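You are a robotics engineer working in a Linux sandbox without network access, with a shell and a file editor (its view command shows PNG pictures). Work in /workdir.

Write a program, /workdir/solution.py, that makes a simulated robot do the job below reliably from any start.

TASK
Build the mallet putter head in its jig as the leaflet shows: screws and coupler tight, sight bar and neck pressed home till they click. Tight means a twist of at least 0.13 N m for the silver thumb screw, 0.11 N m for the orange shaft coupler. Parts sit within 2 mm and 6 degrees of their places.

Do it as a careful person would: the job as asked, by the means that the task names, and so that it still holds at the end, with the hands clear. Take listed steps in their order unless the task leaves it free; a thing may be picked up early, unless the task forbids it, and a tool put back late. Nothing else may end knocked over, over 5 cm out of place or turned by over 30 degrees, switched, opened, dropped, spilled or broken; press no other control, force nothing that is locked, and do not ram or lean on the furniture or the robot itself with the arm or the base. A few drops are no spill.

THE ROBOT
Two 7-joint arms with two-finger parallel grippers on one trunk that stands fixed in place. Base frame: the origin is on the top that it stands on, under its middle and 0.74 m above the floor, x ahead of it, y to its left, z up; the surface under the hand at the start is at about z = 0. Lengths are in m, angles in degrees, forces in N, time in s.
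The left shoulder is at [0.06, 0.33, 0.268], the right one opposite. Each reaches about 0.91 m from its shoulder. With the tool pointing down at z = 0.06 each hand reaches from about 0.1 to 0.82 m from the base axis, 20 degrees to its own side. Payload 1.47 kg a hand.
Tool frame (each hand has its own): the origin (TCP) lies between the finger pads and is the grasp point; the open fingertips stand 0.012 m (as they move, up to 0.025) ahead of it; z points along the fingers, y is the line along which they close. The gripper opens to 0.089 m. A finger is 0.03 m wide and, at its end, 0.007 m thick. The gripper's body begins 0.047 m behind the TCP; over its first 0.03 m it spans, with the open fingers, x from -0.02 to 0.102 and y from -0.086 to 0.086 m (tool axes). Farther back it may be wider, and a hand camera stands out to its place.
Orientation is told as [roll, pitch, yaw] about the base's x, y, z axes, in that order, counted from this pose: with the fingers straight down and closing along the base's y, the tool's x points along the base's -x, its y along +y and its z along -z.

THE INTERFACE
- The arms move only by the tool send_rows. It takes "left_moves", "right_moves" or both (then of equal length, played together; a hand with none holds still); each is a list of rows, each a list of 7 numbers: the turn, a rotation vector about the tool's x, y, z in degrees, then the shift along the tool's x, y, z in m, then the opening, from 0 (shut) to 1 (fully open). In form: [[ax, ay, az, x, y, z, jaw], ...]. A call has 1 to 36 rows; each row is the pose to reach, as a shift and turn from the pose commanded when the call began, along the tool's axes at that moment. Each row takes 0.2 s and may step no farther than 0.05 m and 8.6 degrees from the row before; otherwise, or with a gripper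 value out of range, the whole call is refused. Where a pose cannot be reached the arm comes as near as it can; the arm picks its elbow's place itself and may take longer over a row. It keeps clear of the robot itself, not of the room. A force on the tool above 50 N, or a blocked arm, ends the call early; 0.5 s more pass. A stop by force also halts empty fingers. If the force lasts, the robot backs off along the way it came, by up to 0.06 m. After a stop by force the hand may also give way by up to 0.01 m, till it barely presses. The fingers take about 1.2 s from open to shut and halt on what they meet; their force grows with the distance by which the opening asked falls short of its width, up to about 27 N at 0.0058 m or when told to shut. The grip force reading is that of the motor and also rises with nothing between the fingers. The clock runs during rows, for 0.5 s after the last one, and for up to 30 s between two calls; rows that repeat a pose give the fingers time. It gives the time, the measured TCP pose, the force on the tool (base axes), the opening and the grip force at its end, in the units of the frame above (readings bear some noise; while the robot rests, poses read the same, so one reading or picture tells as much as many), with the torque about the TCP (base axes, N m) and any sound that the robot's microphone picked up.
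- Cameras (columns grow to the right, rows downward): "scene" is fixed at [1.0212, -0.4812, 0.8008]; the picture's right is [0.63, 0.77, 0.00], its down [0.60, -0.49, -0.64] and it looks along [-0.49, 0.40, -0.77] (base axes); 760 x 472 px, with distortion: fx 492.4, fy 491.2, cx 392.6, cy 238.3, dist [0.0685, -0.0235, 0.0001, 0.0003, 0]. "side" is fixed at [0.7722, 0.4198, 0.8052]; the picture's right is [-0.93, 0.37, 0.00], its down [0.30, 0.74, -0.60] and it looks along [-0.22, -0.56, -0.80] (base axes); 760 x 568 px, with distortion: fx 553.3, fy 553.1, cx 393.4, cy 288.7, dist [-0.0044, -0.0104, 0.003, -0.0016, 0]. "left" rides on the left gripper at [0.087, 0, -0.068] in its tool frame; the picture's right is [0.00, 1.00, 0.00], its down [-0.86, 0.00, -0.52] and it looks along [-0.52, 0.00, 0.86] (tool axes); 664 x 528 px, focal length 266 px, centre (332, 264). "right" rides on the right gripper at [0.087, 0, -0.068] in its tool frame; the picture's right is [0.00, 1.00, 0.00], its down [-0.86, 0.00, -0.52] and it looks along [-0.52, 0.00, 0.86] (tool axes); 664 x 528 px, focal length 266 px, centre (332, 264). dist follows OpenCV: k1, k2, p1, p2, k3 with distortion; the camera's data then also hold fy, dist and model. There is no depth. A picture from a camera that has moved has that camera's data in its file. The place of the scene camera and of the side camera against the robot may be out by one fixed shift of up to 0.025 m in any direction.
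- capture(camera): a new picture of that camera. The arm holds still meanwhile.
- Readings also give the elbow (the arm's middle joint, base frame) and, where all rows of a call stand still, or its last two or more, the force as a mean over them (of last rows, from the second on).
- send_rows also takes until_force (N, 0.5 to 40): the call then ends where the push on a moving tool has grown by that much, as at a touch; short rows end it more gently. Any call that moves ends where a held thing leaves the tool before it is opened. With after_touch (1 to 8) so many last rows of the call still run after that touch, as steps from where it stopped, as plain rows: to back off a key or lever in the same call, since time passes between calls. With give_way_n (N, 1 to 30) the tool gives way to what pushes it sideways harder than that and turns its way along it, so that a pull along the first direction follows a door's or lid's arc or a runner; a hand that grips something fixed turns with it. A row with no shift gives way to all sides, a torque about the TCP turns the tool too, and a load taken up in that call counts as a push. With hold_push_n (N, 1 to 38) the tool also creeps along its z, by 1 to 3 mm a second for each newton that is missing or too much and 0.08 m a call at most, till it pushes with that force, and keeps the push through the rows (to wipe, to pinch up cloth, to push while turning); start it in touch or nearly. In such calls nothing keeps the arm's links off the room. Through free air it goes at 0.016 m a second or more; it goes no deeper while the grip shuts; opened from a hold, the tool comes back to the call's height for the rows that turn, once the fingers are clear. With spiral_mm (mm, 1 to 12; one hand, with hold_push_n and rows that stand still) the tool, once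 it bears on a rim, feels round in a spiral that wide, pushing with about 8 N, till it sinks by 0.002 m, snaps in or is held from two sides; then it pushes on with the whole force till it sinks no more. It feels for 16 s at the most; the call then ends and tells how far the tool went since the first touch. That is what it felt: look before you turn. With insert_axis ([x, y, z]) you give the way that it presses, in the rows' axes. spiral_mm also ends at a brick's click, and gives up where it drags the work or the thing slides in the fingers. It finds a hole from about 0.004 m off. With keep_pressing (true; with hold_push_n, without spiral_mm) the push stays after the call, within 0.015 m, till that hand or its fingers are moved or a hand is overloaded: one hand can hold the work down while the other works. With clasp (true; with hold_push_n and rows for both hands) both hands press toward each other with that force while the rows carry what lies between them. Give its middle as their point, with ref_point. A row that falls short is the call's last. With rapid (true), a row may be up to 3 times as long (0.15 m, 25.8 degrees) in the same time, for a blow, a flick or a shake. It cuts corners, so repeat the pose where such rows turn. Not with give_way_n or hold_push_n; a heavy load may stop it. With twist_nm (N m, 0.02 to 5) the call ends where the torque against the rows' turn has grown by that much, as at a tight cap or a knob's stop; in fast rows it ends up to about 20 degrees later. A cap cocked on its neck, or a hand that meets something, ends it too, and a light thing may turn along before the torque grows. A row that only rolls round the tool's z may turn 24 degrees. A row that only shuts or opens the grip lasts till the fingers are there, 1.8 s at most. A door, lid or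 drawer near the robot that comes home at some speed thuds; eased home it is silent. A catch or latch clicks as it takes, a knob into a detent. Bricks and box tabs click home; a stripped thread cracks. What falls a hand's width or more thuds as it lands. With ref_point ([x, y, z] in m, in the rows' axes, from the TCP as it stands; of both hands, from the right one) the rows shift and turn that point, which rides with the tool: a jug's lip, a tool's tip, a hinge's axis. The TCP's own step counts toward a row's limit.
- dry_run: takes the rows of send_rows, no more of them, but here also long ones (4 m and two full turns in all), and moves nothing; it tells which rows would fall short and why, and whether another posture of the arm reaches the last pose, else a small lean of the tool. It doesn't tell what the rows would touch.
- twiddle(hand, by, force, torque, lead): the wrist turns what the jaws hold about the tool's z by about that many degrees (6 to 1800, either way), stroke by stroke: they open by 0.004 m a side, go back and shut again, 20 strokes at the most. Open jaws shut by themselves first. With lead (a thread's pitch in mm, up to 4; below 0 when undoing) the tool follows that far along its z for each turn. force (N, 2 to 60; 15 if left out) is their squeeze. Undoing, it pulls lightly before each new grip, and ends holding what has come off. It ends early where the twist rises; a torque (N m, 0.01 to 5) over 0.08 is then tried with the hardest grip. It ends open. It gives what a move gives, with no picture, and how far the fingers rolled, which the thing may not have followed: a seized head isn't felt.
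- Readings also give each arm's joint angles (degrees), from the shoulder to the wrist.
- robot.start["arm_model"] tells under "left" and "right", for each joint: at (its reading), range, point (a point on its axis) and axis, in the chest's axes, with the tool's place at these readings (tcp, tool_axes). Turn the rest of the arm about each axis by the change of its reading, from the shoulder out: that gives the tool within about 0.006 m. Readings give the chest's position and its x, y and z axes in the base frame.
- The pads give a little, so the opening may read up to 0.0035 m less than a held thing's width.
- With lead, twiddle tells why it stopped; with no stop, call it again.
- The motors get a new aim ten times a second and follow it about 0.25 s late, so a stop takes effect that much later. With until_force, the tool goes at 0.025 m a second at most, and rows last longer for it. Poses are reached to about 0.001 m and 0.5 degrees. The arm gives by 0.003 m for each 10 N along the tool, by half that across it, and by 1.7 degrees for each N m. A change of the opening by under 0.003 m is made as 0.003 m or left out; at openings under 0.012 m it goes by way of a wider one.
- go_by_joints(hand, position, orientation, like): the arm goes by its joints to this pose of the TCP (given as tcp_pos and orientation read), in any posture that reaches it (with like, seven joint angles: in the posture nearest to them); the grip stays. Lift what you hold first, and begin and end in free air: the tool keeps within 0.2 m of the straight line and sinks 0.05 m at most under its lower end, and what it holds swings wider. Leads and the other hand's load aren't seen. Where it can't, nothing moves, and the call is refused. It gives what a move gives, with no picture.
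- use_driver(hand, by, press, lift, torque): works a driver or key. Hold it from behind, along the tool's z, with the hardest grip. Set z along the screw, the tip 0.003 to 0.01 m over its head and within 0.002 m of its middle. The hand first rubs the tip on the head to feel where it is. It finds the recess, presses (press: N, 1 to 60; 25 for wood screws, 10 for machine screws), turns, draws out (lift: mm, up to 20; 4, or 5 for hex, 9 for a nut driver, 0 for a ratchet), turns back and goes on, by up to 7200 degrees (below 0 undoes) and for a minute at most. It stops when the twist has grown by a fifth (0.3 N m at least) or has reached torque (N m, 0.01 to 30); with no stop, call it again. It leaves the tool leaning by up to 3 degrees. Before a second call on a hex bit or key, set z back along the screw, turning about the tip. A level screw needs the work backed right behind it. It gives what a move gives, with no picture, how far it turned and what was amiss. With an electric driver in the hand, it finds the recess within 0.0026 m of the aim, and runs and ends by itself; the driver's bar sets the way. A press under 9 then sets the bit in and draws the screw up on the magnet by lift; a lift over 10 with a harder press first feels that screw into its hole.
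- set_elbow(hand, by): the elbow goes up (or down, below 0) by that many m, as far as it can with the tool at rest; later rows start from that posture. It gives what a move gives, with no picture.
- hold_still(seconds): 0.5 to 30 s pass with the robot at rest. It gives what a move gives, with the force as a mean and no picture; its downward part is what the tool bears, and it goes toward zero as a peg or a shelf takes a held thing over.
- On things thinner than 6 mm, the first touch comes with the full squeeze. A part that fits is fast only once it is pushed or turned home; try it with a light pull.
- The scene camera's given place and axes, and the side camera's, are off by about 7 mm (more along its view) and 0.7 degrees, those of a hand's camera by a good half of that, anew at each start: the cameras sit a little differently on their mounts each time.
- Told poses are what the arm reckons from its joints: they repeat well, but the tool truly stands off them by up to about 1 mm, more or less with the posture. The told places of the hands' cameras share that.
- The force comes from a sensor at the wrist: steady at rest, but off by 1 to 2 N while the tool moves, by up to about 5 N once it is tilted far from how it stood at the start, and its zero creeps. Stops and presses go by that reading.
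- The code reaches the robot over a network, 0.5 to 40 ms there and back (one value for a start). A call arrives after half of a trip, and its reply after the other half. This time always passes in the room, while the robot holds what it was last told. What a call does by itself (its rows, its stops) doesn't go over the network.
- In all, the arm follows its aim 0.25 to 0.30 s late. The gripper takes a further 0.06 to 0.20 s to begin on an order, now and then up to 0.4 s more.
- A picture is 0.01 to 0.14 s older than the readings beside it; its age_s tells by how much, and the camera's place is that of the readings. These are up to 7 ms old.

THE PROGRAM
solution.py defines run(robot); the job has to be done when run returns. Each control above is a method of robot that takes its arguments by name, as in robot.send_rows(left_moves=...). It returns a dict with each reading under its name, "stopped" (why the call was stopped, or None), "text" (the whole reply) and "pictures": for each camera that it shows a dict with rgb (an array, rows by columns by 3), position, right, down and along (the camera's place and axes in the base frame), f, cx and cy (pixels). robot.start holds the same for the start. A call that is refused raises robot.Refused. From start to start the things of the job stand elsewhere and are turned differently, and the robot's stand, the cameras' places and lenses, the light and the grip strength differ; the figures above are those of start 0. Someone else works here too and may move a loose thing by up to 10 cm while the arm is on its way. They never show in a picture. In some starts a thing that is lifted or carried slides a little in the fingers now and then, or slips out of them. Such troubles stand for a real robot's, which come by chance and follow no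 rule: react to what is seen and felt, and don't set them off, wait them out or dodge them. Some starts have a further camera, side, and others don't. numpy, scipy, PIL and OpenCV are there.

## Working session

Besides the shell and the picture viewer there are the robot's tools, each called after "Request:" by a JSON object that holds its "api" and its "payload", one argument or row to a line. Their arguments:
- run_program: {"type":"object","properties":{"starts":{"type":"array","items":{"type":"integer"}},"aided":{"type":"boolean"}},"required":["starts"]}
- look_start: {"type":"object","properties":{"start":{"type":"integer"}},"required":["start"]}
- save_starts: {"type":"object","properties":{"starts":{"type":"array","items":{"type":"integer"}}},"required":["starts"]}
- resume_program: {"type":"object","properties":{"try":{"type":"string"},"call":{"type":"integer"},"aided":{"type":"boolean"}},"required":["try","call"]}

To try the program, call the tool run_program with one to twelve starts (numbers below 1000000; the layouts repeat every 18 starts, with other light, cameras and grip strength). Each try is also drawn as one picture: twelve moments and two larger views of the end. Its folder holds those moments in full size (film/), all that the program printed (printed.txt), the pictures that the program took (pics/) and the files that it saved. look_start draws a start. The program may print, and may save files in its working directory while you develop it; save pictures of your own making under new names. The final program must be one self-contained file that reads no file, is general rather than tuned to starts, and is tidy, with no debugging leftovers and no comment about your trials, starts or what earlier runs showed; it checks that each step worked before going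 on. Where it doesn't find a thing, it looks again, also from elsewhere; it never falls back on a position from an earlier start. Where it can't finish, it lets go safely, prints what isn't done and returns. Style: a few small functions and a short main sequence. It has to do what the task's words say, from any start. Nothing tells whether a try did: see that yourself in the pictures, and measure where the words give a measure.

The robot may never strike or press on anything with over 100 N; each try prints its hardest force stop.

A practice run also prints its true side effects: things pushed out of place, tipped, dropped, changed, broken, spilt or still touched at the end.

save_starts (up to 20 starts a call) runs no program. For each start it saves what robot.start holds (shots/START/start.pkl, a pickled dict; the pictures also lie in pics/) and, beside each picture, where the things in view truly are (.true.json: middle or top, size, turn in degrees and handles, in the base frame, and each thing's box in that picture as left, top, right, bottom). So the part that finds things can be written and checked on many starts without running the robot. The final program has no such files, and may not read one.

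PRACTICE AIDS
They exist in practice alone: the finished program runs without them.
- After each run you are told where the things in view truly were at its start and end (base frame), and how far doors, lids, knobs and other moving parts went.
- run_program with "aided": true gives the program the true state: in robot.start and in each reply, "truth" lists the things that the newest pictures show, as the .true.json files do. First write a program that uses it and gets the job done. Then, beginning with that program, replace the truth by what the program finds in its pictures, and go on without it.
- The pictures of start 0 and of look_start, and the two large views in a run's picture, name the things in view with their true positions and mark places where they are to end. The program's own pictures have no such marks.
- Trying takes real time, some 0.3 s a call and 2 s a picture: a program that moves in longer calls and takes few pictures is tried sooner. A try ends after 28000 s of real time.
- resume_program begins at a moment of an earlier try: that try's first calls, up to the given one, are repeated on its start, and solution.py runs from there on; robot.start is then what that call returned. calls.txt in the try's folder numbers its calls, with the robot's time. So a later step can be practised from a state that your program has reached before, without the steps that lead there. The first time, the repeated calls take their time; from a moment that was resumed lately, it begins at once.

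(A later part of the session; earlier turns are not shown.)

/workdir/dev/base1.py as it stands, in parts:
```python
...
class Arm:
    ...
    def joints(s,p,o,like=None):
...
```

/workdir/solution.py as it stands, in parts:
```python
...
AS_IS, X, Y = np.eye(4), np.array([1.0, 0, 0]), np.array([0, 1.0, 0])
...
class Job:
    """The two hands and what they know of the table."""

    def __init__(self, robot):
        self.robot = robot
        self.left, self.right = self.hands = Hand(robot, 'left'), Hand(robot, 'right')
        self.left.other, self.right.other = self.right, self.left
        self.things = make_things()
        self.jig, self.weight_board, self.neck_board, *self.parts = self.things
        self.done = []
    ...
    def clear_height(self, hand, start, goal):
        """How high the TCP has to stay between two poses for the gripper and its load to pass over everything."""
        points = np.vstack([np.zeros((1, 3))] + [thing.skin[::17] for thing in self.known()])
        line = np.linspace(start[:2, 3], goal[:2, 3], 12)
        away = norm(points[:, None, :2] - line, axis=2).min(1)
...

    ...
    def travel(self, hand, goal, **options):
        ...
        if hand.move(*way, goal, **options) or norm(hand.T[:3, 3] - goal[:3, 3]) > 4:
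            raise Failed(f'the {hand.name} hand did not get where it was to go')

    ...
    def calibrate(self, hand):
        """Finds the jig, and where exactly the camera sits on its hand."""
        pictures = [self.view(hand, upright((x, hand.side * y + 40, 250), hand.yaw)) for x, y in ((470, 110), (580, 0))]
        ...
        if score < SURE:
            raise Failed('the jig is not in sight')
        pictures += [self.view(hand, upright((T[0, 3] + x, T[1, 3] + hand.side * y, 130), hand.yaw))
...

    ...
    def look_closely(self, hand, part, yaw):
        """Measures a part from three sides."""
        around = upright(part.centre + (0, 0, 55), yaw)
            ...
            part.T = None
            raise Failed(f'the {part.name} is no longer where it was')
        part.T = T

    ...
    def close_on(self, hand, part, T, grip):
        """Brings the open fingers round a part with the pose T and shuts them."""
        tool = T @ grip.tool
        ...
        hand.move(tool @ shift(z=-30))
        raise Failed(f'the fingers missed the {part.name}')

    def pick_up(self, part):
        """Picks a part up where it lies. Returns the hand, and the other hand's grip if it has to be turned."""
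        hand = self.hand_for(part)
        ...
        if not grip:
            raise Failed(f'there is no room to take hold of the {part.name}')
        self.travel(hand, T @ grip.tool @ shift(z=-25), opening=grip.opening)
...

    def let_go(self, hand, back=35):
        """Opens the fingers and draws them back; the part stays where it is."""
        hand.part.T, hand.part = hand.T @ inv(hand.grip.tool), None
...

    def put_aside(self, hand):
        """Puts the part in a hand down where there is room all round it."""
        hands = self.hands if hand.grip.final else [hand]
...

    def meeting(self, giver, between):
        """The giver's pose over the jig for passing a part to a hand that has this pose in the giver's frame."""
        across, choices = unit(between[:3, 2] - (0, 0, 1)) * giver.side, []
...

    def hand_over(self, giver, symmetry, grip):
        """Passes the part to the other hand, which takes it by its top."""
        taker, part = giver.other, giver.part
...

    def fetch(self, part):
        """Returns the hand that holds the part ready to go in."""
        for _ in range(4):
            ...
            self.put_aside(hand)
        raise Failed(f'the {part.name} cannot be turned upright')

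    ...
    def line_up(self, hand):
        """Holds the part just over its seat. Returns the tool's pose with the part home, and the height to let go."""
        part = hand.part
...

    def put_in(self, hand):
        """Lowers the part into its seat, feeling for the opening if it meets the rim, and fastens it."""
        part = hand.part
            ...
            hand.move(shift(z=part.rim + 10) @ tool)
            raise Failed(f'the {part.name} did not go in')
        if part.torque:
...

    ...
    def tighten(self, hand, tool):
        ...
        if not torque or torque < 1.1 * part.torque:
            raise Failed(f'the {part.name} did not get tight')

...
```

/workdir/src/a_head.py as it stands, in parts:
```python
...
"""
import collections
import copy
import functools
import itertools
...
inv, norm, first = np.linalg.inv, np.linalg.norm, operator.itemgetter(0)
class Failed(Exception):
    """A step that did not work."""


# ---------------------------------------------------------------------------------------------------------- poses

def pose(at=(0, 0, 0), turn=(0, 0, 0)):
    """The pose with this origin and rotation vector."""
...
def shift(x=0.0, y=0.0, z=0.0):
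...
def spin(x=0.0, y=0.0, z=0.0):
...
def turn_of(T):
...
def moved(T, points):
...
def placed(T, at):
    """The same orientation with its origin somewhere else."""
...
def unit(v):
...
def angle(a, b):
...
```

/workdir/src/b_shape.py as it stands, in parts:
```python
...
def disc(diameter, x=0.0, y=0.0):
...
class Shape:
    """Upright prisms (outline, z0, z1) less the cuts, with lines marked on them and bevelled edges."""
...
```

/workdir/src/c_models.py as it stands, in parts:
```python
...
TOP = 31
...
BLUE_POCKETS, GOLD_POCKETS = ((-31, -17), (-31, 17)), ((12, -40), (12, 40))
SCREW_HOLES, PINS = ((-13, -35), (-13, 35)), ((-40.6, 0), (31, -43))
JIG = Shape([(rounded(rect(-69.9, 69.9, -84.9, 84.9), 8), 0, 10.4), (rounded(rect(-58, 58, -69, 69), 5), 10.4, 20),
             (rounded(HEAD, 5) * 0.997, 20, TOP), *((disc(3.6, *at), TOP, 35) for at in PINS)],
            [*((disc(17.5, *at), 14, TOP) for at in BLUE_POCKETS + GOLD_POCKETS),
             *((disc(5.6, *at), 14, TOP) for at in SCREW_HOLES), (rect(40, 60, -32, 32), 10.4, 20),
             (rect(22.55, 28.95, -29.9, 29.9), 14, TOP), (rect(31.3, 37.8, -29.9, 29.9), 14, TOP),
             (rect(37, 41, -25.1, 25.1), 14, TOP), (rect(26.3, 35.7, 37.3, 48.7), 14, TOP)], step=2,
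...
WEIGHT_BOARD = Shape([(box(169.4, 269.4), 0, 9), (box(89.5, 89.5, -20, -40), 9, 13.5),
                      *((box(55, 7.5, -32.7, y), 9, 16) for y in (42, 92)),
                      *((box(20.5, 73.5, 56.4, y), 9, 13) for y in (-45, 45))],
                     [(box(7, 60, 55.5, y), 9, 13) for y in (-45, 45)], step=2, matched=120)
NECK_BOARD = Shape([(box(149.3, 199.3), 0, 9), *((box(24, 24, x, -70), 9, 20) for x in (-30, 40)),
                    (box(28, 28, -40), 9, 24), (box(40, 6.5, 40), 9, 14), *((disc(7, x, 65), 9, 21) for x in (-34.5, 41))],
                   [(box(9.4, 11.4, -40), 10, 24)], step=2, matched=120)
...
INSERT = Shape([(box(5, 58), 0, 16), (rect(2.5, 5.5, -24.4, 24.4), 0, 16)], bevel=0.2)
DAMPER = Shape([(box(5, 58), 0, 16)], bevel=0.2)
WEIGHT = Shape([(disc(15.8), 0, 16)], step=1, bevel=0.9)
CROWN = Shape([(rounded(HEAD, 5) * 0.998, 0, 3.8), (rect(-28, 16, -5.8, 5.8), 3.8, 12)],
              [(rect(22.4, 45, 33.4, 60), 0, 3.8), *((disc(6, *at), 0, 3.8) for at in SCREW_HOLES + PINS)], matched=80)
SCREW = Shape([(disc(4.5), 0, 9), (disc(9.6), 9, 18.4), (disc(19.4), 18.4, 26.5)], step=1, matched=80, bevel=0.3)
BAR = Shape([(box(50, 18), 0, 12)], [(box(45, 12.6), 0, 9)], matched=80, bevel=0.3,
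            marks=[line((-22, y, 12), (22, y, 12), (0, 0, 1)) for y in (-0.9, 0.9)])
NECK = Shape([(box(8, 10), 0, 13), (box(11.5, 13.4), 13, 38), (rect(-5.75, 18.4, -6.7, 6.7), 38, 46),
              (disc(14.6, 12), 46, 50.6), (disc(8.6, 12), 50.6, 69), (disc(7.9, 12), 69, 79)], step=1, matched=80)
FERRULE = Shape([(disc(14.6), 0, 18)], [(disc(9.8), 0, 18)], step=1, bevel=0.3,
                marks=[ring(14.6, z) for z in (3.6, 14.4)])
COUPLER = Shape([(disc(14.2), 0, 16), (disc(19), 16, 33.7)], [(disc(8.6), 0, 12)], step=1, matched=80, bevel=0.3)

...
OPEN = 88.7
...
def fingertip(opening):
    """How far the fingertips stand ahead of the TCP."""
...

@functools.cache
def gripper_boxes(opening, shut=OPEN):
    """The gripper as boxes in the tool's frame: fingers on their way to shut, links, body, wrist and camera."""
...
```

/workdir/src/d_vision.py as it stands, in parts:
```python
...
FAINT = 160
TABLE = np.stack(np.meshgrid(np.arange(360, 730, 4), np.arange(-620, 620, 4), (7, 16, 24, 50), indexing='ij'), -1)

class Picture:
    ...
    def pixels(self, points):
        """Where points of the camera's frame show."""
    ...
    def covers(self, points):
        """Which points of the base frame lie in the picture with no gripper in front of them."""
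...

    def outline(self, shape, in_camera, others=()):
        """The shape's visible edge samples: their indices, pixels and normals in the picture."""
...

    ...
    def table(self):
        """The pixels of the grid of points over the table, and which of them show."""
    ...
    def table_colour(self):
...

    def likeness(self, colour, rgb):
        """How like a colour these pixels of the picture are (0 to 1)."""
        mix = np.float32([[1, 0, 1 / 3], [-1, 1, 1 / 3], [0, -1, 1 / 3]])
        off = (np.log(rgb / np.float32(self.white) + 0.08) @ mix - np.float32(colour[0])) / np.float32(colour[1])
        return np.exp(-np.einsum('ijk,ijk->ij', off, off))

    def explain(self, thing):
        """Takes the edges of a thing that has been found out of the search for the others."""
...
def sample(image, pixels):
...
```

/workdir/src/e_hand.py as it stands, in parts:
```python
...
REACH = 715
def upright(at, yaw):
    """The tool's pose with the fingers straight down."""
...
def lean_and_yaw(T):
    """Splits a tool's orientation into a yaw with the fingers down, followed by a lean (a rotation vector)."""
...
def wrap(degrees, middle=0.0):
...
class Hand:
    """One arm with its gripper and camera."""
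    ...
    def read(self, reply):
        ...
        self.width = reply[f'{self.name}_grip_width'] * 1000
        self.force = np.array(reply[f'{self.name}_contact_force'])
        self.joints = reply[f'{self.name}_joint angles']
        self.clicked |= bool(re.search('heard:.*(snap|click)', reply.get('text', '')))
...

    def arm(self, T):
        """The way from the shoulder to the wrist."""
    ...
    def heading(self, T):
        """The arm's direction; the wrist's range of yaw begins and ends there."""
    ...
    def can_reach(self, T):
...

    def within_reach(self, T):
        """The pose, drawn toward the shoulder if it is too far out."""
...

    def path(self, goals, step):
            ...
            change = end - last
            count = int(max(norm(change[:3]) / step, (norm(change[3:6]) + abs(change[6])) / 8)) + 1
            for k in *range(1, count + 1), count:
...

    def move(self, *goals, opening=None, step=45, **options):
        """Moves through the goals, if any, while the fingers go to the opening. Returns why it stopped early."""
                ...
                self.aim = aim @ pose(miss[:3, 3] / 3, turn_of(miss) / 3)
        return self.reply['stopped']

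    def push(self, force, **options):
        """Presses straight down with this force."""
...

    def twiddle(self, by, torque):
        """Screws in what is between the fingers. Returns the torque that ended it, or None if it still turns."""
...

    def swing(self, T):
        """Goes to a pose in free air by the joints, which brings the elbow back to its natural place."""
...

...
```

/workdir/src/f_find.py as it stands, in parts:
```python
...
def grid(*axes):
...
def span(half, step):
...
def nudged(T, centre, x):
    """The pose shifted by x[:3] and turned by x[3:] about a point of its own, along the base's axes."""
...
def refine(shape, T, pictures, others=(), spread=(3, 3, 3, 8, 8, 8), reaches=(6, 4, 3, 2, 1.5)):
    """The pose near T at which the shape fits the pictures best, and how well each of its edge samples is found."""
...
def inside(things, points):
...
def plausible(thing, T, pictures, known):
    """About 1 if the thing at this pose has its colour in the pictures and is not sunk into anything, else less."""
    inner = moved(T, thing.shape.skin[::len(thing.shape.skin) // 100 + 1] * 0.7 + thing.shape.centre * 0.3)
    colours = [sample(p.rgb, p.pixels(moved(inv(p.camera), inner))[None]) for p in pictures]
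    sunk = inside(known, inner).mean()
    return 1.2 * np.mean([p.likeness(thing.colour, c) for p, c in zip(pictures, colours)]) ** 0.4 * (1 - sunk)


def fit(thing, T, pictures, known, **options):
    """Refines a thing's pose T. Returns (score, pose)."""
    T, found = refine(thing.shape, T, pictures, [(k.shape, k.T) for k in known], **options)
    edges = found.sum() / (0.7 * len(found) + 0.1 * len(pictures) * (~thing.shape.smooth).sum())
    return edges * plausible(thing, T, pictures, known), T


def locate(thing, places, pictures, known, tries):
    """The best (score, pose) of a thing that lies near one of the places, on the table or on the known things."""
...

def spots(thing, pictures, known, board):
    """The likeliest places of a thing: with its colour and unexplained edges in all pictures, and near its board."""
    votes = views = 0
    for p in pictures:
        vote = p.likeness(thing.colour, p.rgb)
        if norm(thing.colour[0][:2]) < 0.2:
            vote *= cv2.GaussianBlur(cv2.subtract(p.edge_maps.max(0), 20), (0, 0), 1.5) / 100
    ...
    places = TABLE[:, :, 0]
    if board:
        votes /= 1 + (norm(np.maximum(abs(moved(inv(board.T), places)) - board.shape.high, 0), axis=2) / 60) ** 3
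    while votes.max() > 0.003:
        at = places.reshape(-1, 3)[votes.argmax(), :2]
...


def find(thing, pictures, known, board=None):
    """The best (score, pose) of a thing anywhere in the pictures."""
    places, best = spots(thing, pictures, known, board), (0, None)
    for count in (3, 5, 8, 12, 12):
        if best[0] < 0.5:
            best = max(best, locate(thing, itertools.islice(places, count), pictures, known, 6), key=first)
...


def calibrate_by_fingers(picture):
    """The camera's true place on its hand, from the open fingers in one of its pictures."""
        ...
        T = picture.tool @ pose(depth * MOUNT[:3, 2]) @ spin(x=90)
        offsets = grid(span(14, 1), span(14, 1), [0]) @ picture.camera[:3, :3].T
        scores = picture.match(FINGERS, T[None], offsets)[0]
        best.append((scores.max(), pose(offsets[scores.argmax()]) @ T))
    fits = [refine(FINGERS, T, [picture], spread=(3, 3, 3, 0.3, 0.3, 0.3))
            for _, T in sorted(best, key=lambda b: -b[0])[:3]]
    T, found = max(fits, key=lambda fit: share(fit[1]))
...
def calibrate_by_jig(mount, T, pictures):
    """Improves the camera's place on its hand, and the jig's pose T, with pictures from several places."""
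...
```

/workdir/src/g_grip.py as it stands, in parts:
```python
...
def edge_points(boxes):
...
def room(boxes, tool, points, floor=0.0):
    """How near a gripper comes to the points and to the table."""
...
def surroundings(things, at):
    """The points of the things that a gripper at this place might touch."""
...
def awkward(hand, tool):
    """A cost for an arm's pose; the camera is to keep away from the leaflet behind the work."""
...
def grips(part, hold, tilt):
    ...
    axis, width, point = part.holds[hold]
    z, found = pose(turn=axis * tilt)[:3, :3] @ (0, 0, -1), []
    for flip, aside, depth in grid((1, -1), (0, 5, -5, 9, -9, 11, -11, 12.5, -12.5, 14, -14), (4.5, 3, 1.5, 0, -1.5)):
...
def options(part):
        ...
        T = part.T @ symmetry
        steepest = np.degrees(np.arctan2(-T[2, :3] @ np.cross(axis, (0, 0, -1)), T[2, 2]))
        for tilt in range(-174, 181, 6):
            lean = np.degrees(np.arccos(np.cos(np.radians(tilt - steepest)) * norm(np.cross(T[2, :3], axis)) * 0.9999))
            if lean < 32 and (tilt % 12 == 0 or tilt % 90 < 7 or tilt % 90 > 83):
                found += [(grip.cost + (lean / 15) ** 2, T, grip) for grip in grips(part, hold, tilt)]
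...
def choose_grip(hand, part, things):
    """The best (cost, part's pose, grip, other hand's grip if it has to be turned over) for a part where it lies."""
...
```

```bash
cd /workdir; cp -r src /tmp/src_011; python3 - <<'E'
import re
def sub(f,a,b,c=1):
    s=open(f).read(); assert s.count(a)>=1,(f,a); open(f,'w').write(s.replace(a,b) if c==0 else s.replace(a,b,c))
sub('src/a_head.py','import collections\n','import collections\nimport contextlib\n')
sub('src/c_models.py',"COUPLER = Shape([(disc(14.2), 0, 16), (disc(19), 16, 33.7)], [(disc(8.6), 0, 12)], step=1, matched=80, bevel=0.3)",
 "COUPLER = Shape([(disc(19), 0, 17.7), (disc(14.2), 17.7, 33.7)], [(disc(8.6), 22, 33.7)], step=1, matched=80, bevel=0.3)")
sub('src/d_vision.py',"np.arange(360, 730, 4), np.arange(-620, 620, 4)","np.arange(320, 740, 4), np.arange(-660, 660, 4)")
sub('src/d_vision.py','''    def outline(self''','''    def colours(self, points):
        """The colours at points of the base frame, given in shape (rows, columns, 3)."""
        return sample(self.rgb, self.pixels(moved(inv(self.camera), points))).astype(np.float32)

    def relative_to(self, T):
        """The same picture with T in place of the base frame."""
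        picture = copy.copy(self)
        picture.tool, picture.grippers = inv(T) @ self.tool, [(inv(T) @ tool, boxes) for tool, boxes in self.grippers]
        return picture

    def outline(self''')
sub('src/d_vision.py',"np.float32(colour[0])) / np.float32(colour[1])","np.float32(look.colour)) / np.float32(look.spread)")
sub('src/d_vision.py',"def likeness(self, colour, rgb):","def likeness(self, look, rgb):")
sub('src/d_vision.py','"""How like a colour these pixels of the picture are (0 to 1)."""','"""How well these pixels of the picture agree with the colour of a look (0 to 1)."""')
sub('src/d_vision.py',"(np.log(rgb / np.float32(self.white) + 0.08) @ mix - np","(np.log(rgb / np.float32(self.white) + 0.08) @ mix - np")
E
cat > src/c_things.py <<'E'


# --------------------------------------------------------------------------------------------------------- things

# A look is the middle and the spread of log(red / green), log(green / blue) and log(brightness) against the table's,
# and the quality of fit that counts as a find for that material.
Look = collections.namedtuple('Look', 'colour spread enough')
BLUE, GOLD = Look((-0.7, -0.6, -0.7), (0.4, 0.4, 1.5), 0.55), Look((0.22, 0.9, -0.5), (0.25, 0.4, 1.5), 0.55)
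RED, ORANGE = Look((0.83, 0.12, -0.8), (0.35, 0.2, 1.5), 0.55), Look((0.75, 0.62, -0.6), (0.3, 0.3, 1.5), 0.47)
GREEN, BLACK = Look((-0.5, 0.27, -1), (0.3, 0.25, 1.5), 0.47), Look((0.03, 0.1, -1.3), (0.2, 0.4, 0.6), 0.47)
WHITE, SILVER = Look((0, 0, 0.3), (0.12, 0.13, 0.6), 0.57), Look((0, 0.02, -0.2), (0.12, 0.15, 0.8), 0.42)
WOOD, GREY = Look((0.12, 0.21, 0), (0.1, 0.09, 1), 0.44), Look((0.05, 0.08, -0.8), (0.12, 0.17, 0.4), 0.38)
AS_IS, (X, Y, Z) = np.eye(4), np.eye(3)
ROLLS = [spin(z=a) for a in range(0, 360, 15)]
ROLLS_AND_FLIPS = ROLLS + [roll @ spin(y=180) for roll in ROLLS]


def leaning(rests, axis, leans=(0, 15)):
    return [pose(turn=axis * lean) @ rest for lean in leans for rest in rests]


ANY_REST = leaning([spin(y=a) for a in range(0, 360, 30)], X, (0, 20, -20))


class Thing:
    """Something on the table. T is its pose, or None while that is not known; 'near' is where to look for it first."""
    holds = ()

    def __init__(self, name, shape, look, rests=(AS_IS,)):
        self.name, self.shape, self.look, self.rests, self.T, self.near = name, shape, look, rests, None, None

    @property
    def skin(self):
        return moved(self.T, self.shape.skin)

    @property
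    def centre(self):
        return moved(self.T, self.shape.centre)

    def lose(self, near):
        self.T, self.near = None, near


class Part(Thing):
    """A loose thing that goes to a seat on its base.

    A hold is (closing axis, width, point between the pads); only the first one lets a hand put the part in.
    The part meets the rim of its seat at the height 'rim' above it and slides down to the height 'catch'. From there
    it is pressed till it clicks, or turned to a torque if it has one. Then it is 'home'.
    """

    def __init__(self, name, shape, look, rests, symmetries, holds, base, seat, rim, catch=0.0, torque=0.0):
        super().__init__(name, shape, look, rests)
        self.symmetries = [pose(shape.centre) @ turn @ pose(-shape.centre) for turn in symmetries]
        self.holds, self.base, self.offset, self.rim, self.catch, self.torque = holds, base, seat, rim, catch, torque
        self.home = self.jammed = False

    @property
    def seat(self):
        return self.base.T @ pose(self.offset)

    @property
    def height(self):
        """How far the part stands above its place; infinite unless it has entered its seat."""
        if self.T is None:
            return np.inf
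        x, y, z = moved(inv(self.seat), self.centre) - self.shape.centre
        askew = min(norm(turn_of(inv(self.seat) @ self.T @ symmetry)) for symmetry in self.symmetries)
        return z if np.hypot(x, y) < 3 and askew < 13 and z < max(self.rim - 2, self.catch + 2) else np.inf


def make_things():
    """The jig, the two boards, and the parts in the leaflet's order."""
    jig, round_rests, half_turn = Thing('jig', JIG, SILVER), (AS_IS, spin(y=90)), (AS_IS, spin(z=180))
    insert = Part('face insert', INSERT, WHITE, leaning((*round_rests, spin(y=-90)), X, (0, 15, -15)), [AS_IS],
                  [(X, 8, (1.5, 0, 13)), (Y, 58, (0, 0, 8))], jig, (34.55, 0, 15), 16)
    damper = Part('damper', DAMPER, RED, leaning(round_rests, X), half_turn,
                  [(X, 5, (0, 0, 13)), (Y, 58, (0, 0, 8))], jig, (25.75, 0, 15), 16)
    weights = [Part(name, WEIGHT, look, round_rests, ROLLS_AND_FLIPS, [(Y, 16, (0, 0, 13)), (Z, 16, (0, 0, 8))],
                    jig, (*at, 15), 16)
               for name, look, pockets in (('blue weight', BLUE, BLUE_POCKETS), ('gold weight', GOLD, GOLD_POCKETS))
               for at in pockets]
    crown = Part('crown', CROWN, GREEN, [AS_IS] + [inv(roll) @ spin(x=11) @ roll for roll in ROLLS[::3]], [AS_IS],
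                 [(Y, 12, (-4, 0, 10))], jig, (0, 0, TOP), 4)
    screws = [Part('thumb screw', SCREW, SILVER, [spin(y=a) for a in (0, 67, 97, 180)], ROLLS,
                   [(Y, 19.4, (0, 0, 22.3)), (Y, 9.6, (0, 0, 12)), (Z, 26.5, (0, 0, 13.2))],
                   jig, (*at, 26), 9, 5.5, 0.13)
              for at in SCREW_HOLES]
    bar = Part('sight bar', BAR, WHITE, leaning((AS_IS, spin(x=90), spin(x=180)), Y), half_turn,
               [(Y, 18, (0, 0, 8)), (X, 50, (0, 0, 6))], crown, (-6, 0, 4), 8, 2)
    neck = Part('neck', NECK, GREY, (AS_IS, spin(x=90), spin(x=-90)), [AS_IS],
                [(Y, 13.6, (-3, 0, 39)), (X, 11.5, (0, 0, 20))], jig, (31, 43, 18.3), 13, 2)
    ferrule = Part('ferrule', FERRULE, BLACK, round_rests, ROLLS_AND_FLIPS,
                   [(Y, 14.6, (0, 0, 14)), (Z, 18, (0, 0, 9))], neck, (12, 0, 50.6), 28.4)
    coupler = Part('coupler', COUPLER, ORANGE, [spin(y=a) for a in (0, 73, 90, 105, 180)], ROLLS,
                   [(Y, 19, (0, 0, 15)), (Y, 19, (0, 0, 4)), (Y, 14.2, (0, 0, 26)), (Z, 33.7, (0, 0, 16.8))],
                   neck, (12, 0, 68.6), 10.4, 9.4, 0.11)
    return [jig, Thing('weight board', WEIGHT_BOARD, WOOD), Thing('neck board', NECK_BOARD, WOOD),
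            insert, damper, *weights, crown, *screws, bar, neck, ferrule, coupler]
E
python3 - <<'E'
def sub(f,a,b,c=1):
    s=open(f).read(); assert s.count(a)>=1,(f,a); open(f,'w').write(s.replace(a,b) if c==0 else s.replace(a,b,c))
f='/workdir/src/e_hand.py'
sub(f,"""        self.force = np.array(reply[f'{self.name}_contact_force'])
""","""        self.torque = np.array(reply[f'{self.name}_torque'])
""")
sub(f,"count = int(max(norm(change[:3]) / step, (norm(change[3:6]) + abs(change[6])) / 8)) + 1","count = int(max(norm(change[:3]), 5.6 * (norm(change[3:6]) + abs(change[6]))) / step) + 1")
sub(f,'''    def within_reach(self''','''    def is_at(self, T):
        return norm(self.T[:3, 3] - T[:3, 3]) < 4 and norm(turn_of(inv(T) @ self.T)) < 4

    def is_twisted(self):
        """Whether the arm has drifted far from its natural posture."""
        return max(abs(self.joints[0] + self.side * self.heading(self.T)), abs(self.joints[2])) > 50

    def within_reach(self''')
sub(f,'''        return self.reply['stopped']

    def push''','''        if self.part and self.width < 1.5:
            part, self.part = self.part, None
            part.lose(self.T[:3, 3])
            part.rests = [*part.rests, *ANY_REST][:len(ANY_REST) + 9]
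            raise Failed(f'the {part.name} slipped out of the fingers')
        return self.reply['stopped']

    def push''')
s=open(f).read(); a=s.index('    def twiddle'); b=s.index('    def swing')
s=s[:a]+'''    def twiddle(self, by):
        """Runs down the thread that is between the fingers. Returns why it stopped early."""
        return self.read(self.robot.twiddle(hand=self.name, by=by, force=15, lead=0.8))['stopped']

    def wrench(self, torque):
        """Shuts the open fingers and rolls the tool slowly up to this torque. Returns the twist that is felt."""
        slack = self.torque
        self.move(opening=0)
        self.move(self.aim @ spin(z=60), step=14, twist_nm=torque)
        return (slack - self.torque) @ self.T[:3, 2]

'''+s[b:]
open(f,'w').write(s)

f='/workdir/src/f_find.py'
sub(f,"""    colours = [sample(p.rgb, p.pixels(moved(inv(p.camera), inner))[None]) for p in pictures]
    sunk = inside(known, inner).mean()
    return 1.2 * np.mean([p.likeness(thing.colour, c) for p, c in zip(pictures, colours)]) ** 0.4 * (1 - sunk)
""","""    sunk = inside(known, inner).mean() if known else 0
    return 1.2 * np.mean([p.likeness(thing.look, p.colours(inner[None])) for p in pictures]) ** 0.4 * (1 - sunk)
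""")
sub(f,'"""Refines a thing\'s pose T. Returns (score, pose)."""','"""Refines a thing\'s pose T. Returns (score, pose); a score of 1 counts as a find."""')
sub(f,"return edges * plausible(thing, T, pictures, known), T","return edges * plausible(thing, T, pictures, known) / thing.look.enough, T")
sub(f,'''def spots(thing, pictures, known, board):
    """The likeliest places of a thing: with its colour and unexplained edges in all pictures, and near its board."""''','''def spots(thing, pictures, known):
    """The likeliest places of a thing: with its colour and unexplained edges in all pictures, and not far off."""''')
sub(f,"p.likeness(thing.colour, p.rgb)","p.likeness(thing.look, p.rgb)")
sub(f,"norm(thing.colour[0][:2])","norm(thing.look.colour[:2])")
sub(f,"""    if board:
        votes /= 1 + (norm(np.maximum(abs(moved(inv(board.T), places)) - board.shape.high, 0), axis=2) / 60) ** 3
""","""    if thing.near is not None:
        votes /= 1 + (np.maximum(norm(places[..., :2] - thing.near[:2], axis=2) - 120, 0) / 70) ** 3
""")
sub(f,"def find(thing, pictures, known, board=None):","def find(thing, pictures, known):")
sub(f,"spots(thing, pictures, known, board), (0, None)","spots(thing, pictures, known), (0, None)")
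sub(f,"if best[0] < 0.5:","if best[0] < 1.15:")
sub(f,'''def calibrate_by_fingers''','''def cut_corners(T, picture):
    """How much is missing from the two corners at the lower edge of a strip that lies flat with the pose T."""
    insets = (-1.5, -1.5), (2.5, 2.5), (0.45, 2.5), (2.5, 0.45), (0.45, 0.45)
    corners = moved(T, np.array([[(2.5 * np.sign(T[2, 0]), end * (29 - y), z) for y, z in insets] for end in (-1, 1)]))
    for points in corners:
        if picture.covers(points).all():
            outside, within, *edge = picture.colours(points[None])[0]
            a, b, corner = np.clip((edge - outside) @ (within - outside) / (norm(within - outside) ** 2 + 100), 0, 1)
            yield a * b - corner


def seam_depth(T, picture):
    """How dark the groove is that runs along the underside of the insert, if that has the pose T."""
    points = grid(2.5 + span(1.7, 0.2), span(20, 2), [0]).reshape(-1, 21, 3)
    shade = np.log(picture.colours(moved(T, points)).mean((1, 2)) + 1)
    return (np.minimum(np.maximum.accumulate(shade), np.maximum.accumulate(shade[::-1])[::-1]) - shade).max()


def right_way_up(shape, T, pictures):
    """Of the two poses that fit a strip's outline, the one with its lower edge where the bevel is."""
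    upper, lower = sorted((T, T @ pose((0, 0, 16), (180, 0, 0))), key=lambda U: -U[2, 2])
    if upper[2, 2] < 0.7:
        return max(upper, lower, key=lambda U: np.mean([0, *(c for p in pictures for c in cut_corners(U, p))]))
    return lower if shape is INSERT and np.median([seam_depth(lower, p) for p in pictures]) > 0.033 else upper


def in_fingers(part, T, views):
    """The best (score, pose) of a held part that may have slid from the pose T, all in the tool's frame."""
    fits = []
    for x, z, tilt in grid((0, 3, -3), (0, 3, 6), (0, 15, -15)):
        start = nudged(T, part.shape.centre, np.array([x, 0, z, 0, tilt, 0]))
        score, U = fit(part, start, views, [], spread=(1.5, 1, 2, 1.5, 4, 1.5))
        fits.append((score * (0.9 if x or z or tilt else 1), U))
    return max(fits, key=first)


def calibrate_by_fingers''')
sub(f,"picture.camera\n\n\n\ndef","picture.camera\n\n\ndef")

f='/workdir/src/g_grip.py'
sub(f,"z, found = pose(turn=axis * tilt)[:3, :3] @ (0, 0, -1), []","z, found = pose(turn=axis * tilt)[:3, :3] @ down_of(axis), []")
sub(f,'''@functools.cache
def grips(''','''def down_of(axis):
    """The direction in a part's frame from which the tilt of fingers that close along this axis is counted."""
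    return -X if axis[2] else -Z


@functools.cache
def grips(''')
sub(f,"steepest = np.degrees(np.arctan2(-T[2, :3] @ np.cross(axis, (0, 0, -1)), T[2, 2]))","steepest = np.degrees(np.arctan2(-T[2, :3] @ np.cross(axis, down_of(axis)), -T[2, :3] @ down_of(axis)))")
sub(f,"if lean < 32 and (tilt % 12 == 0 or tilt % 90 < 7 or tilt % 90 > 83):","if lean < 32 and (tilt == 0 if axis[2] else tilt % 12 == 0 or (tilt + 6) % 90 < 13):")
E
cat > src/h_job.py <<'E'


# -------------------------------------------------------------------------------------------------------- the job

class Job:
    """The two hands and what they know of the table."""

    def __init__(self, robot):
        self.left, self.right = self.hands = Hand(robot, 'left'), Hand(robot, 'right')
        self.left.other, self.right.other = self.right, self.left
        self.things = make_things()
        self.jig, self.weight_board, self.neck_board, *self.parts = self.things
        self.troubles = Failed, robot.Refused

    def known(self, but=None):
        return [thing for thing in self.things if thing.T is not None and thing is not but]

    def hand_for(self, *places):
        """The hand that has to stretch least for these places."""
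        return min(self.hands, key=lambda hand: max(norm(hand.arm(upright(at, 0))) for at in places))

    def holder(self):
        return next((hand for hand in self.hands if hand.part), None)

    # Getting about

    def clear_height(self, hand, start, goal):
        """How high the TCP has to stay between two poses for the gripper and its load to pass over everything."""
        points = np.vstack([np.zeros((1, 3))] + [thing.skin[::17] for thing in self.known()])
        line = np.linspace(start[:2, 3], goal[:2, 3], 12)
        away = norm(points[:, None, :2] - line, axis=2).min(1)
        top = (points[:, 2] - np.interp(away, (65, 80, 130, 150), (0, 30, 30, 200))).max(initial=0)
        load = moved(inv(hand.grip.tool), hand.part.shape.corners) if hand.part else np.zeros((1, 3))
        body = np.vstack([edge_points(gripper_boxes(16)), load])
        return top + 12 - min((body @ T[2, :3]).min() for T in (start, goal))

    def way(self, hand, goal):
        """The poses that take a hand up, over and down to a goal."""
        z = self.clear_height(hand, hand.aim, goal)
        return [placed(T, (*T[:2, 3], z)) for T in (hand.aim, goal) if T[2, 3] < z - 1] + [goal]

    def travel(self, hand, goal, **options):
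        if hand.move(*self.way(hand, goal), **options) or not hand.is_at(goal):
            raise Failed(f'the {hand.name} hand did not get where it was to go')

    def park(self, hand):
        """Takes a hand out of the other one's way, with the arm in its natural posture."""
        goal = upright((500, self.jig.centre[1] + hand.side * 370, 300), hand.yaw)
        if not hand.is_at(goal):
            hand.move(*self.way(hand, goal))
            if hand.is_twisted() or not hand.is_at(goal):
                hand.swing(goal)

    # Looking

    def view(self, hand, T):
        self.travel(hand, hand.within_reach(placed(T, (*T[:2, 3], max(T[2, 3], self.clear_height(hand, T, T))))))
        return hand.look()

    def set_up(self):
        """Finds the jig with each hand, and on each side a board with its parts."""
        for hand in self.hands:
            hand.move(placed(hand.T, np.maximum(hand.T[:3, 3], (450, -np.inf, 330))), opening=OPEN)
            hand.swing(upright((500, hand.side * 400, 300), hand.yaw))
        sides = (self.right, self.weight_board, self.parts[:7]), (self.left, self.neck_board, self.parts[7:])
        for hand, board, parts in sides:
            self.calibrate(hand)
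            pictures = self.sweep(hand, self.jig.centre[1] + hand.side * 230, hand.yaw)
            self.identify(board, pictures)
            for part in sorted(parts, key=lambda part: (part.shape.radius < 35, -norm(part.look.colour))):
                part.near = None if board.T is None else board.centre
                self.identify(part, pictures)
            self.park(hand)
        for thing in self.things:
            if thing.T is None:
                self.search(thing)

    def calibrate(self, hand):
        """Finds the jig, and where exactly the camera sits on its hand."""
        for middle in 40, 190, -110:
            pictures = [self.view(hand, upright((x, middle + hand.side * y, 250), hand.yaw))
                        for x, y in ((470, 110), (580, 0))]
            hand.white = pictures[0].table_colour()
            hand.mount = max((calibrate_by_fingers(p) for p in pictures), key=first)[1]
            for picture in pictures:
                picture.mount, picture.white = hand.mount, hand.white
            score, T = find(self.jig, pictures, [])
            if score > 1:
                pictures += [self.view(hand, upright((T[0, 3] + x, T[1, 3] + hand.side * y, 130), hand.yaw))
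                             for x, y in ((60, -70), (-50, -70), (-50, 30), (60, 30))]
                hand.mount, self.jig.T = calibrate_by_jig(hand.mount, T, pictures)
                return
        raise Failed('the jig is not in sight')

    def sweep(self, hand, y, yaw):
        """Pictures from a zigzag over a stretch of the table, with the known things taken out of the search."""
        pictures = [self.view(hand, upright((620 - 150 * (k % 2), y + hand.side * 60 * (k - 3), 130), yaw))
                    for k in range(7)]
        for picture, thing in itertools.product(pictures, self.known()):
            picture.explain(thing)
        return pictures

    def identify(self, thing, pictures):
        score, T = find(thing, pictures, self.known())
        if score > 0.95:
            thing.T = T
            for picture in pictures:
                picture.explain(thing)

    def search(self, thing):
        """Looks for a thing where it was last, then on both sides of the jig, then all again from another side."""
        middle = self.jig.centre
        last = middle if thing.near is None else thing.near
        nearest = self.hand_for((*last[:2], 0))
        stretches = [(nearest, np.clip(last[1], -450, 450))]
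        stretches += [(hand, middle[1] + hand.side * 230) for hand in (nearest, nearest.other)]
        for turn, (hand, y) in itertools.product((0, 90), stretches):
            self.park(hand.other)
            self.identify(thing, self.sweep(hand, y, hand.yaw - hand.side * turn))
            if thing.T is not None:
                return

    def look_closely(self, hand, part, yaw):
        """Measures a part from three sides."""
        around = upright(part.centre + (0, 0, 55), yaw)
        pictures = [self.view(hand, around @ shift(x, y)) for x, y in ((-70, 45), (-70, -45), (0, 0))]
        score, T = locate(part, [part.centre], pictures, self.known(part), 10)
        if score < 0.8:
            part.lose(part.centre)
            raise Failed(f'the {part.name} is no longer where it was')
        part.T = right_way_up(part.shape, T, pictures) if part.shape in (INSERT, DAMPER) else T

    def look_at_load(self, hand, views):
        """The pose of a hand's part in its tool's frame, from pictures relative to that tool."""
        score, T = in_fingers(hand.part, inv(hand.grip.tool), views)
        if score < 0.5 or abs(hand.width - hand.grip.width) > 4:
            hand.grip = hand.grip._replace(final=False)
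            raise Failed(f'the {hand.part.name} has shifted in the fingers')
        return T

    # Taking

    def close_on(self, hand, part, T, grip):
        """Brings the open fingers round a part with the pose T and shuts them."""
        tool = T @ grip.tool
        hand.move(tool, until_force=5)
        part.lose(tool[:3, 3])
        if norm(hand.T[:3, 3] - tool[:3, 3]) < 2.5:
            hand.move(opening=0)
            if -4 < hand.width - grip.width < 1.5:
                miss = inv(tool) @ hand.T
                hand.part, hand.grip = part, grip._replace(tool=grip.tool @ shift(miss[0, 3], 0, miss[2, 3]))
                return
        hand.move(opening=grip.opening)
        raise Failed(f'the fingers missed the {part.name}')

    def pick_up(self, part):
        """Picks a part up where it lies. Returns the hand, and the other hand's grip if it has to be turned."""
        hand = self.hand_for(part.centre, part.seat[:3, 3])
        if not hand.can_reach(upright(part.centre, 180)):
            hand = hand.other
        self.park(hand.other)
        _, T, grip, _ = choose_grip(hand, part, self.known(part))
        self.look_closely(hand, part, lean_and_yaw(T @ grip.tool)[1] if grip else hand.yaw)
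        _, T, grip, second = choose_grip(hand, part, self.known(part))
        if not grip:
            raise Failed(f'there is no room to take hold of the {part.name}')
        self.travel(hand, T @ grip.tool @ shift(z=-25), opening=grip.opening)
        self.close_on(hand, part, T, grip)
        part.home = part.jammed = False
        hand.move(shift(z=20) @ hand.aim, step=10)
        return hand, second

    def let_go(self, hand):
        """Opens the fingers and draws them back; the part stays where it is."""
        hand.part.T, hand.part = hand.T @ inv(hand.grip.tool), None
        hand.move(opening=hand.grip.opening)
        hand.move(hand.aim @ shift(z=-40), step=15)

    def put_aside(self, hand):
        """Puts the part in a hand down where there is room all round it."""
        self.park(hand.other)
        hands = self.hands if hand.grip.final else [hand]
        places = np.array([at for at in grid(np.arange(460, 661, 15), span(600, 15), [90])
                           if all(norm(h.arm(upright(at, 0))) < REACH - 25 for h in hands)])[:, :2]
        taken = np.vstack([thing.skin[::17, :2] for thing in self.known()])
        free = np.array([norm(taken - at, axis=1).min() for at in places])
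        room_needed = hand.part.shape.radius + 45
        at = places[np.argmax(np.minimum(free, room_needed) - norm(places - hand.T[:2, 3], axis=1) / 30)]
        load = moved(hand.aim @ inv(hand.grip.tool), hand.part.shape.corners)
        tool = shift(*at - load[:, :2].mean(0), -load[:, 2].min()) @ hand.aim
        self.travel(hand, shift(z=12) @ tool)
        hand.move(shift(z=-3) @ tool, until_force=2.5)
        self.let_go(hand)

    def meeting(self, giver, between):
        """The giver's pose over the jig for passing a part to a hand that has this pose in the giver's frame."""
        across, choices = unit(between[:3, 2] - Z) * giver.side, []
        for roll in range(0, 360, 30):
            T = spin(y=roll) @ pose(turn=unit(np.cross(across, Y) + (1e-6, 0, 0)) * angle(across, Y))
            tools = (giver, T), (giver.other, T @ between)
            over = shift(*self.jig.centre)
            height = max(self.clear_height(hand, over @ tool, over @ tool) - tool[2, 3] for hand, tool in tools)
            at = shift(max(self.jig.centre[0], 500), self.jig.centre[1], max(height + 30, 150))
            cost = sum(awkward(hand, at @ tool) + 10 * (1 + tool[2, 2]) ** 2 for hand, tool in tools) + height / 50
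            choices.append((cost, at @ T))
        return min(choices, key=first)[1]

    def hand_over(self, giver, symmetry, grip):
        """Passes the part to the other hand, which takes it by its top."""
        taker, part, views = giver.other, giver.part, []
        self.travel(giver, self.meeting(giver, inv(giver.grip.tool) @ symmetry @ grip.tool))
        tool = giver.T @ inv(giver.grip.tool) @ symmetry @ grip.tool
        self.travel(taker, tool @ shift(z=-90), opening=OPEN)
        for x, y, z in (20, 40, -55), (20, -40, -55), (0, 0, -30):
            taker.move(tool @ shift(x, y, z))
            views.append(taker.look().relative_to(giver.T))
        giver.move()
        T = giver.T @ self.look_at_load(giver, views) @ symmetry
        taker.move(T @ grip.tool @ shift(z=-20), opening=grip.opening)
        self.close_on(taker, part, T, grip)
        self.let_go(giver)
        part.T = None
        giver.move(giver.aim @ shift(z=-50))
        self.park(giver)
        return taker

    def fetch(self, part):
        """Returns the hand that holds the part ready to go in."""
        for _ in range(4):
            hand, second = (self.holder(), None) if self.holder() else self.pick_up(part)
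            if second:
                hand = self.hand_over(hand, *second)
            if hand.grip.final and self.place_for(hand, part, hand.grip)[0] is not None:
                return hand
            self.put_aside(hand)
        raise Failed(f'the {part.name} cannot be turned upright')

    # Putting in

    def place_for(self, hand, part, grip):
        """Which of its like poses a part held by this grip is to have, and how far the fingers have to stop short."""
        points, boxes = surroundings(self.known(part), part.seat[:3, 3]), gripper_boxes(grip.opening, grip.width)
        best = np.inf, None, None
        for symmetry in [s for s in part.symmetries if s[2, 2] > 0]:
            tool = part.seat @ symmetry @ grip.tool
            cost = sum(awkward(hand, shift(z=part.rim + 8) @ tool @ spin(z=z)) for z in (0, 60 * bool(part.torque)))
            for short in range(int(part.rim)) if cost < best[0] else ():
                if room(boxes, shift(z=short) @ tool, points) > 0.9:
                    best = min(best, (cost + short, symmetry, short), key=first)
                    break
        return best[1:]

    def line_up(self, hand):
        """Holds the part just over its seat. Returns the tool's pose with the part home, and the height to let go."""
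        part, base = hand.part, hand.part.base
        over = shift(z=part.rim + 10) @ part.seat @ self.place_for(hand, part, hand.grip)[0] @ hand.grip.tool
        pictures = [self.view(hand, over @ shift(x, y)) for x, y in ((-60, 40), (-60, -40), (0, 0))]
        others = [(thing.shape, thing.T) for thing in self.known(base)]
        base.T, _ = refine(base.shape, base.T, pictures, others, (2, 2, 2, 0.1, 0.1, 2))
        T = self.look_at_load(hand, [picture.relative_to(picture.tool) for picture in pictures[-1:]])
        slid = moved(T @ hand.grip.tool, moved(inv(hand.grip.tool), part.shape.centre))
        slid -= moved(inv(hand.grip.tool), part.shape.centre)
        if norm(slid) > 2.2 or norm(turn_of(T @ hand.grip.tool)) > 8:
            hand.grip = hand.grip._replace(tool=inv(T))
        symmetry, short = self.place_for(hand, part, hand.grip)
        if symmetry is None:
            raise Failed(f'there is no room to put the {part.name} in')
        tool = part.seat @ symmetry @ hand.grip.tool
        self.travel(hand, shift(z=part.rim + 4) @ tool)
        return tool, short

    def put_in(self, hand):
        """Lowers the part into its seat, feeling for the opening if it meets the rim, and fastens it."""
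        part = hand.part
        tool, short = self.line_up(hand)
        limit, hand.clicked = tool[2, 3] + max(short, part.catch) + 1.8, False
        hand.move(shift(z=short) @ tool, until_force=4)
        if hand.T[2, 3] > limit:
            hand.push(8, spiral_mm=4)
        if hand.T[2, 3] > limit:
            raise Failed(f'the {part.name} did not go in')
        if part.torque:
            hand.push(3)
            part.T, hand.part = part.seat, None
            self.tighten(hand, part, tool, hand.grip.opening)
        else:
            for force in (22, 30, 38) if part.catch else ():
                if not hand.clicked:
                    hand.push(force)
            part.home = hand.clicked if part.catch else not short
            self.let_go(hand)

    def tighten(self, hand, part, tool, opening):
        """Runs a thread down and gives it its last turn, with the fingers a little deeper than at the tool's pose."""
        tool = tool @ shift(z=2.5)
        for by in 360, *[720] * 9:
            stopped = hand.twiddle(by)
            hand.move(tool, opening=opening + 2)
            for _ in range(3 if stopped else 0):
                part.home = hand.wrench(1.6 * part.torque) > 1.15 * part.torque
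                hand.move(opening=opening + 2)
                if part.home:
                    return hand.move(hand.aim @ shift(z=-40), step=15)
                hand.move(tool)
        part.jammed = not stopped
        raise Failed(f'the {part.name} did not get tight')

    def tighten_again(self, hand, part):
        grip = grips(part, 0, 0)[0]
        symmetry, _ = self.place_for(hand, part, grip)
        if symmetry is None:
            raise Failed(f'the {part.name} is out of reach')
        tool = part.seat @ symmetry @ grip.tool
        self.travel(hand, shift(z=35) @ tool, opening=grip.opening)
        hand.move(shift(z=max(part.height - 2, 0)) @ tool, until_force=5)
        self.tighten(hand, part, tool, grip.opening)

    def press_down(self, hand, part):
        """Presses on a part with the shut fingers, and feels whether it is down."""
        corners = part.shape.corners
        at = moved(part.seat, corners[corners[:, 2] == part.shape.high[2]].mean(0)) + fingertip(0) * Z
        points = surroundings(self.known(part), at)
        tool = min((upright(at, yaw) for yaw in range(0, 360, 15)),
                   key=lambda T: awkward(hand, T) - 10 * room(gripper_boxes(0), shift(z=1.5) @ T, points))
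        self.travel(hand, shift(z=part.height + 8) @ tool, opening=0)
        hand.clicked = False
        hand.move(shift(z=-2) @ tool, until_force=4)
        for force in 10, 22, 30, 38:
            if not hand.clicked and (part.catch or hand.T[2, 3] > at[2] + 1.3):
                hand.push(force)
        part.home = hand.clicked or hand.T[2, 3] < at[2] + 1.3
        hand.move(shift(z=40) @ hand.aim, step=15)
        part.jammed = not part.home
        if part.jammed:
            raise Failed(f'the {part.name} does not go down')

    def check(self, hand, part):
        """Looks whether a part is in its seat, and how high."""
        over = upright(part.seat[:3, 3] + (part.shape.high[2] + 45) * Z, wrap(lean_and_yaw(hand.aim)[1], 180))
        if not hand.can_reach(over):
            over = upright(over[:3, 3], hand.yaw)
        pictures = [self.view(hand, over @ shift(x, y)) for x, y in ((-30, 45), (-30, -45), (10, 0))]
        score, part.T = max((fit(part, shift(z=z) @ part.seat, pictures, self.known(part), spread=(1, 1, 3, 2, 2, 2))
                             for z in range(0, int(part.rim) + 1, 3)), key=first)
        part.home &= part.height < 4
        if score < 0.55 or part.height == np.inf:
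            part.home = False
            part.lose(part.centre)
            raise Failed(f'the {part.name} is not in its seat')

    # The steps

    def recover(self, part, regrip):
        """Takes both hands away after a failure, and finds the part again if it is lost."""
        for hand in self.hands:
            if hand.T[2, 3] < 280:
                hand.move(hand.T @ shift(z=-45), step=15)
        for hand in self.hands:
            self.park(hand)
            if hand.part and regrip:
                hand.grip = hand.grip._replace(final=False)

    def step(self, part):
        """Brings a part home from wherever it is."""
        if part.T is None and not self.holder():
            self.search(part)
            if part.T is None:
                raise Lost(f'the {part.name} cannot be found')
        if part.height == np.inf or part.jammed:
            hand = self.fetch(part)
            self.put_in(hand)
        else:
            hand = self.hand_for(part.seat[:3, 3])
            self.park(hand.other)
        self.check(hand, part)
        if not part.home:
            (self.tighten_again if part.torque else self.press_down)(hand, part)
        part.T = part.seat

    def assemble(self, part):
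        for attempt in range(12):
            try:
                if attempt:
                    self.recover(part, regrip=attempt % 3 == 0)
                return self.step(part)
            except self.troubles as trouble:
                if attempt == 11 or isinstance(trouble, Lost):
                    raise

    def leave(self):
        """Puts down what is still held and takes both hands clear."""
        with contextlib.suppress(*self.troubles):
            if self.holder():
                self.put_aside(self.holder())
        for hand in self.hands if self.jig.T is not None else ():
            with contextlib.suppress(*self.troubles):
                self.park(hand)
E
cat > src/z_run.py <<'E'


def run(robot):
    job = Job(robot)
    try:
        job.set_up()
        for part in job.parts:
            job.assemble(part)
    except job.troubles as trouble:
        print(f'Stopped, as {trouble}. Not done:', ', '.join(part.name for part in job.parts if not part.home))
    job.leave()
E
python3 - <<'E'
f='/workdir/src/a_head.py'
s=open(f).read().replace('''    """A step that did not work."""
''','''    """A step that did not work."""


class Lost(Failed):
    """A part that is nowhere to be seen."""
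'''); open(f,'w').write(s)
E
```

```text
(no output)
```

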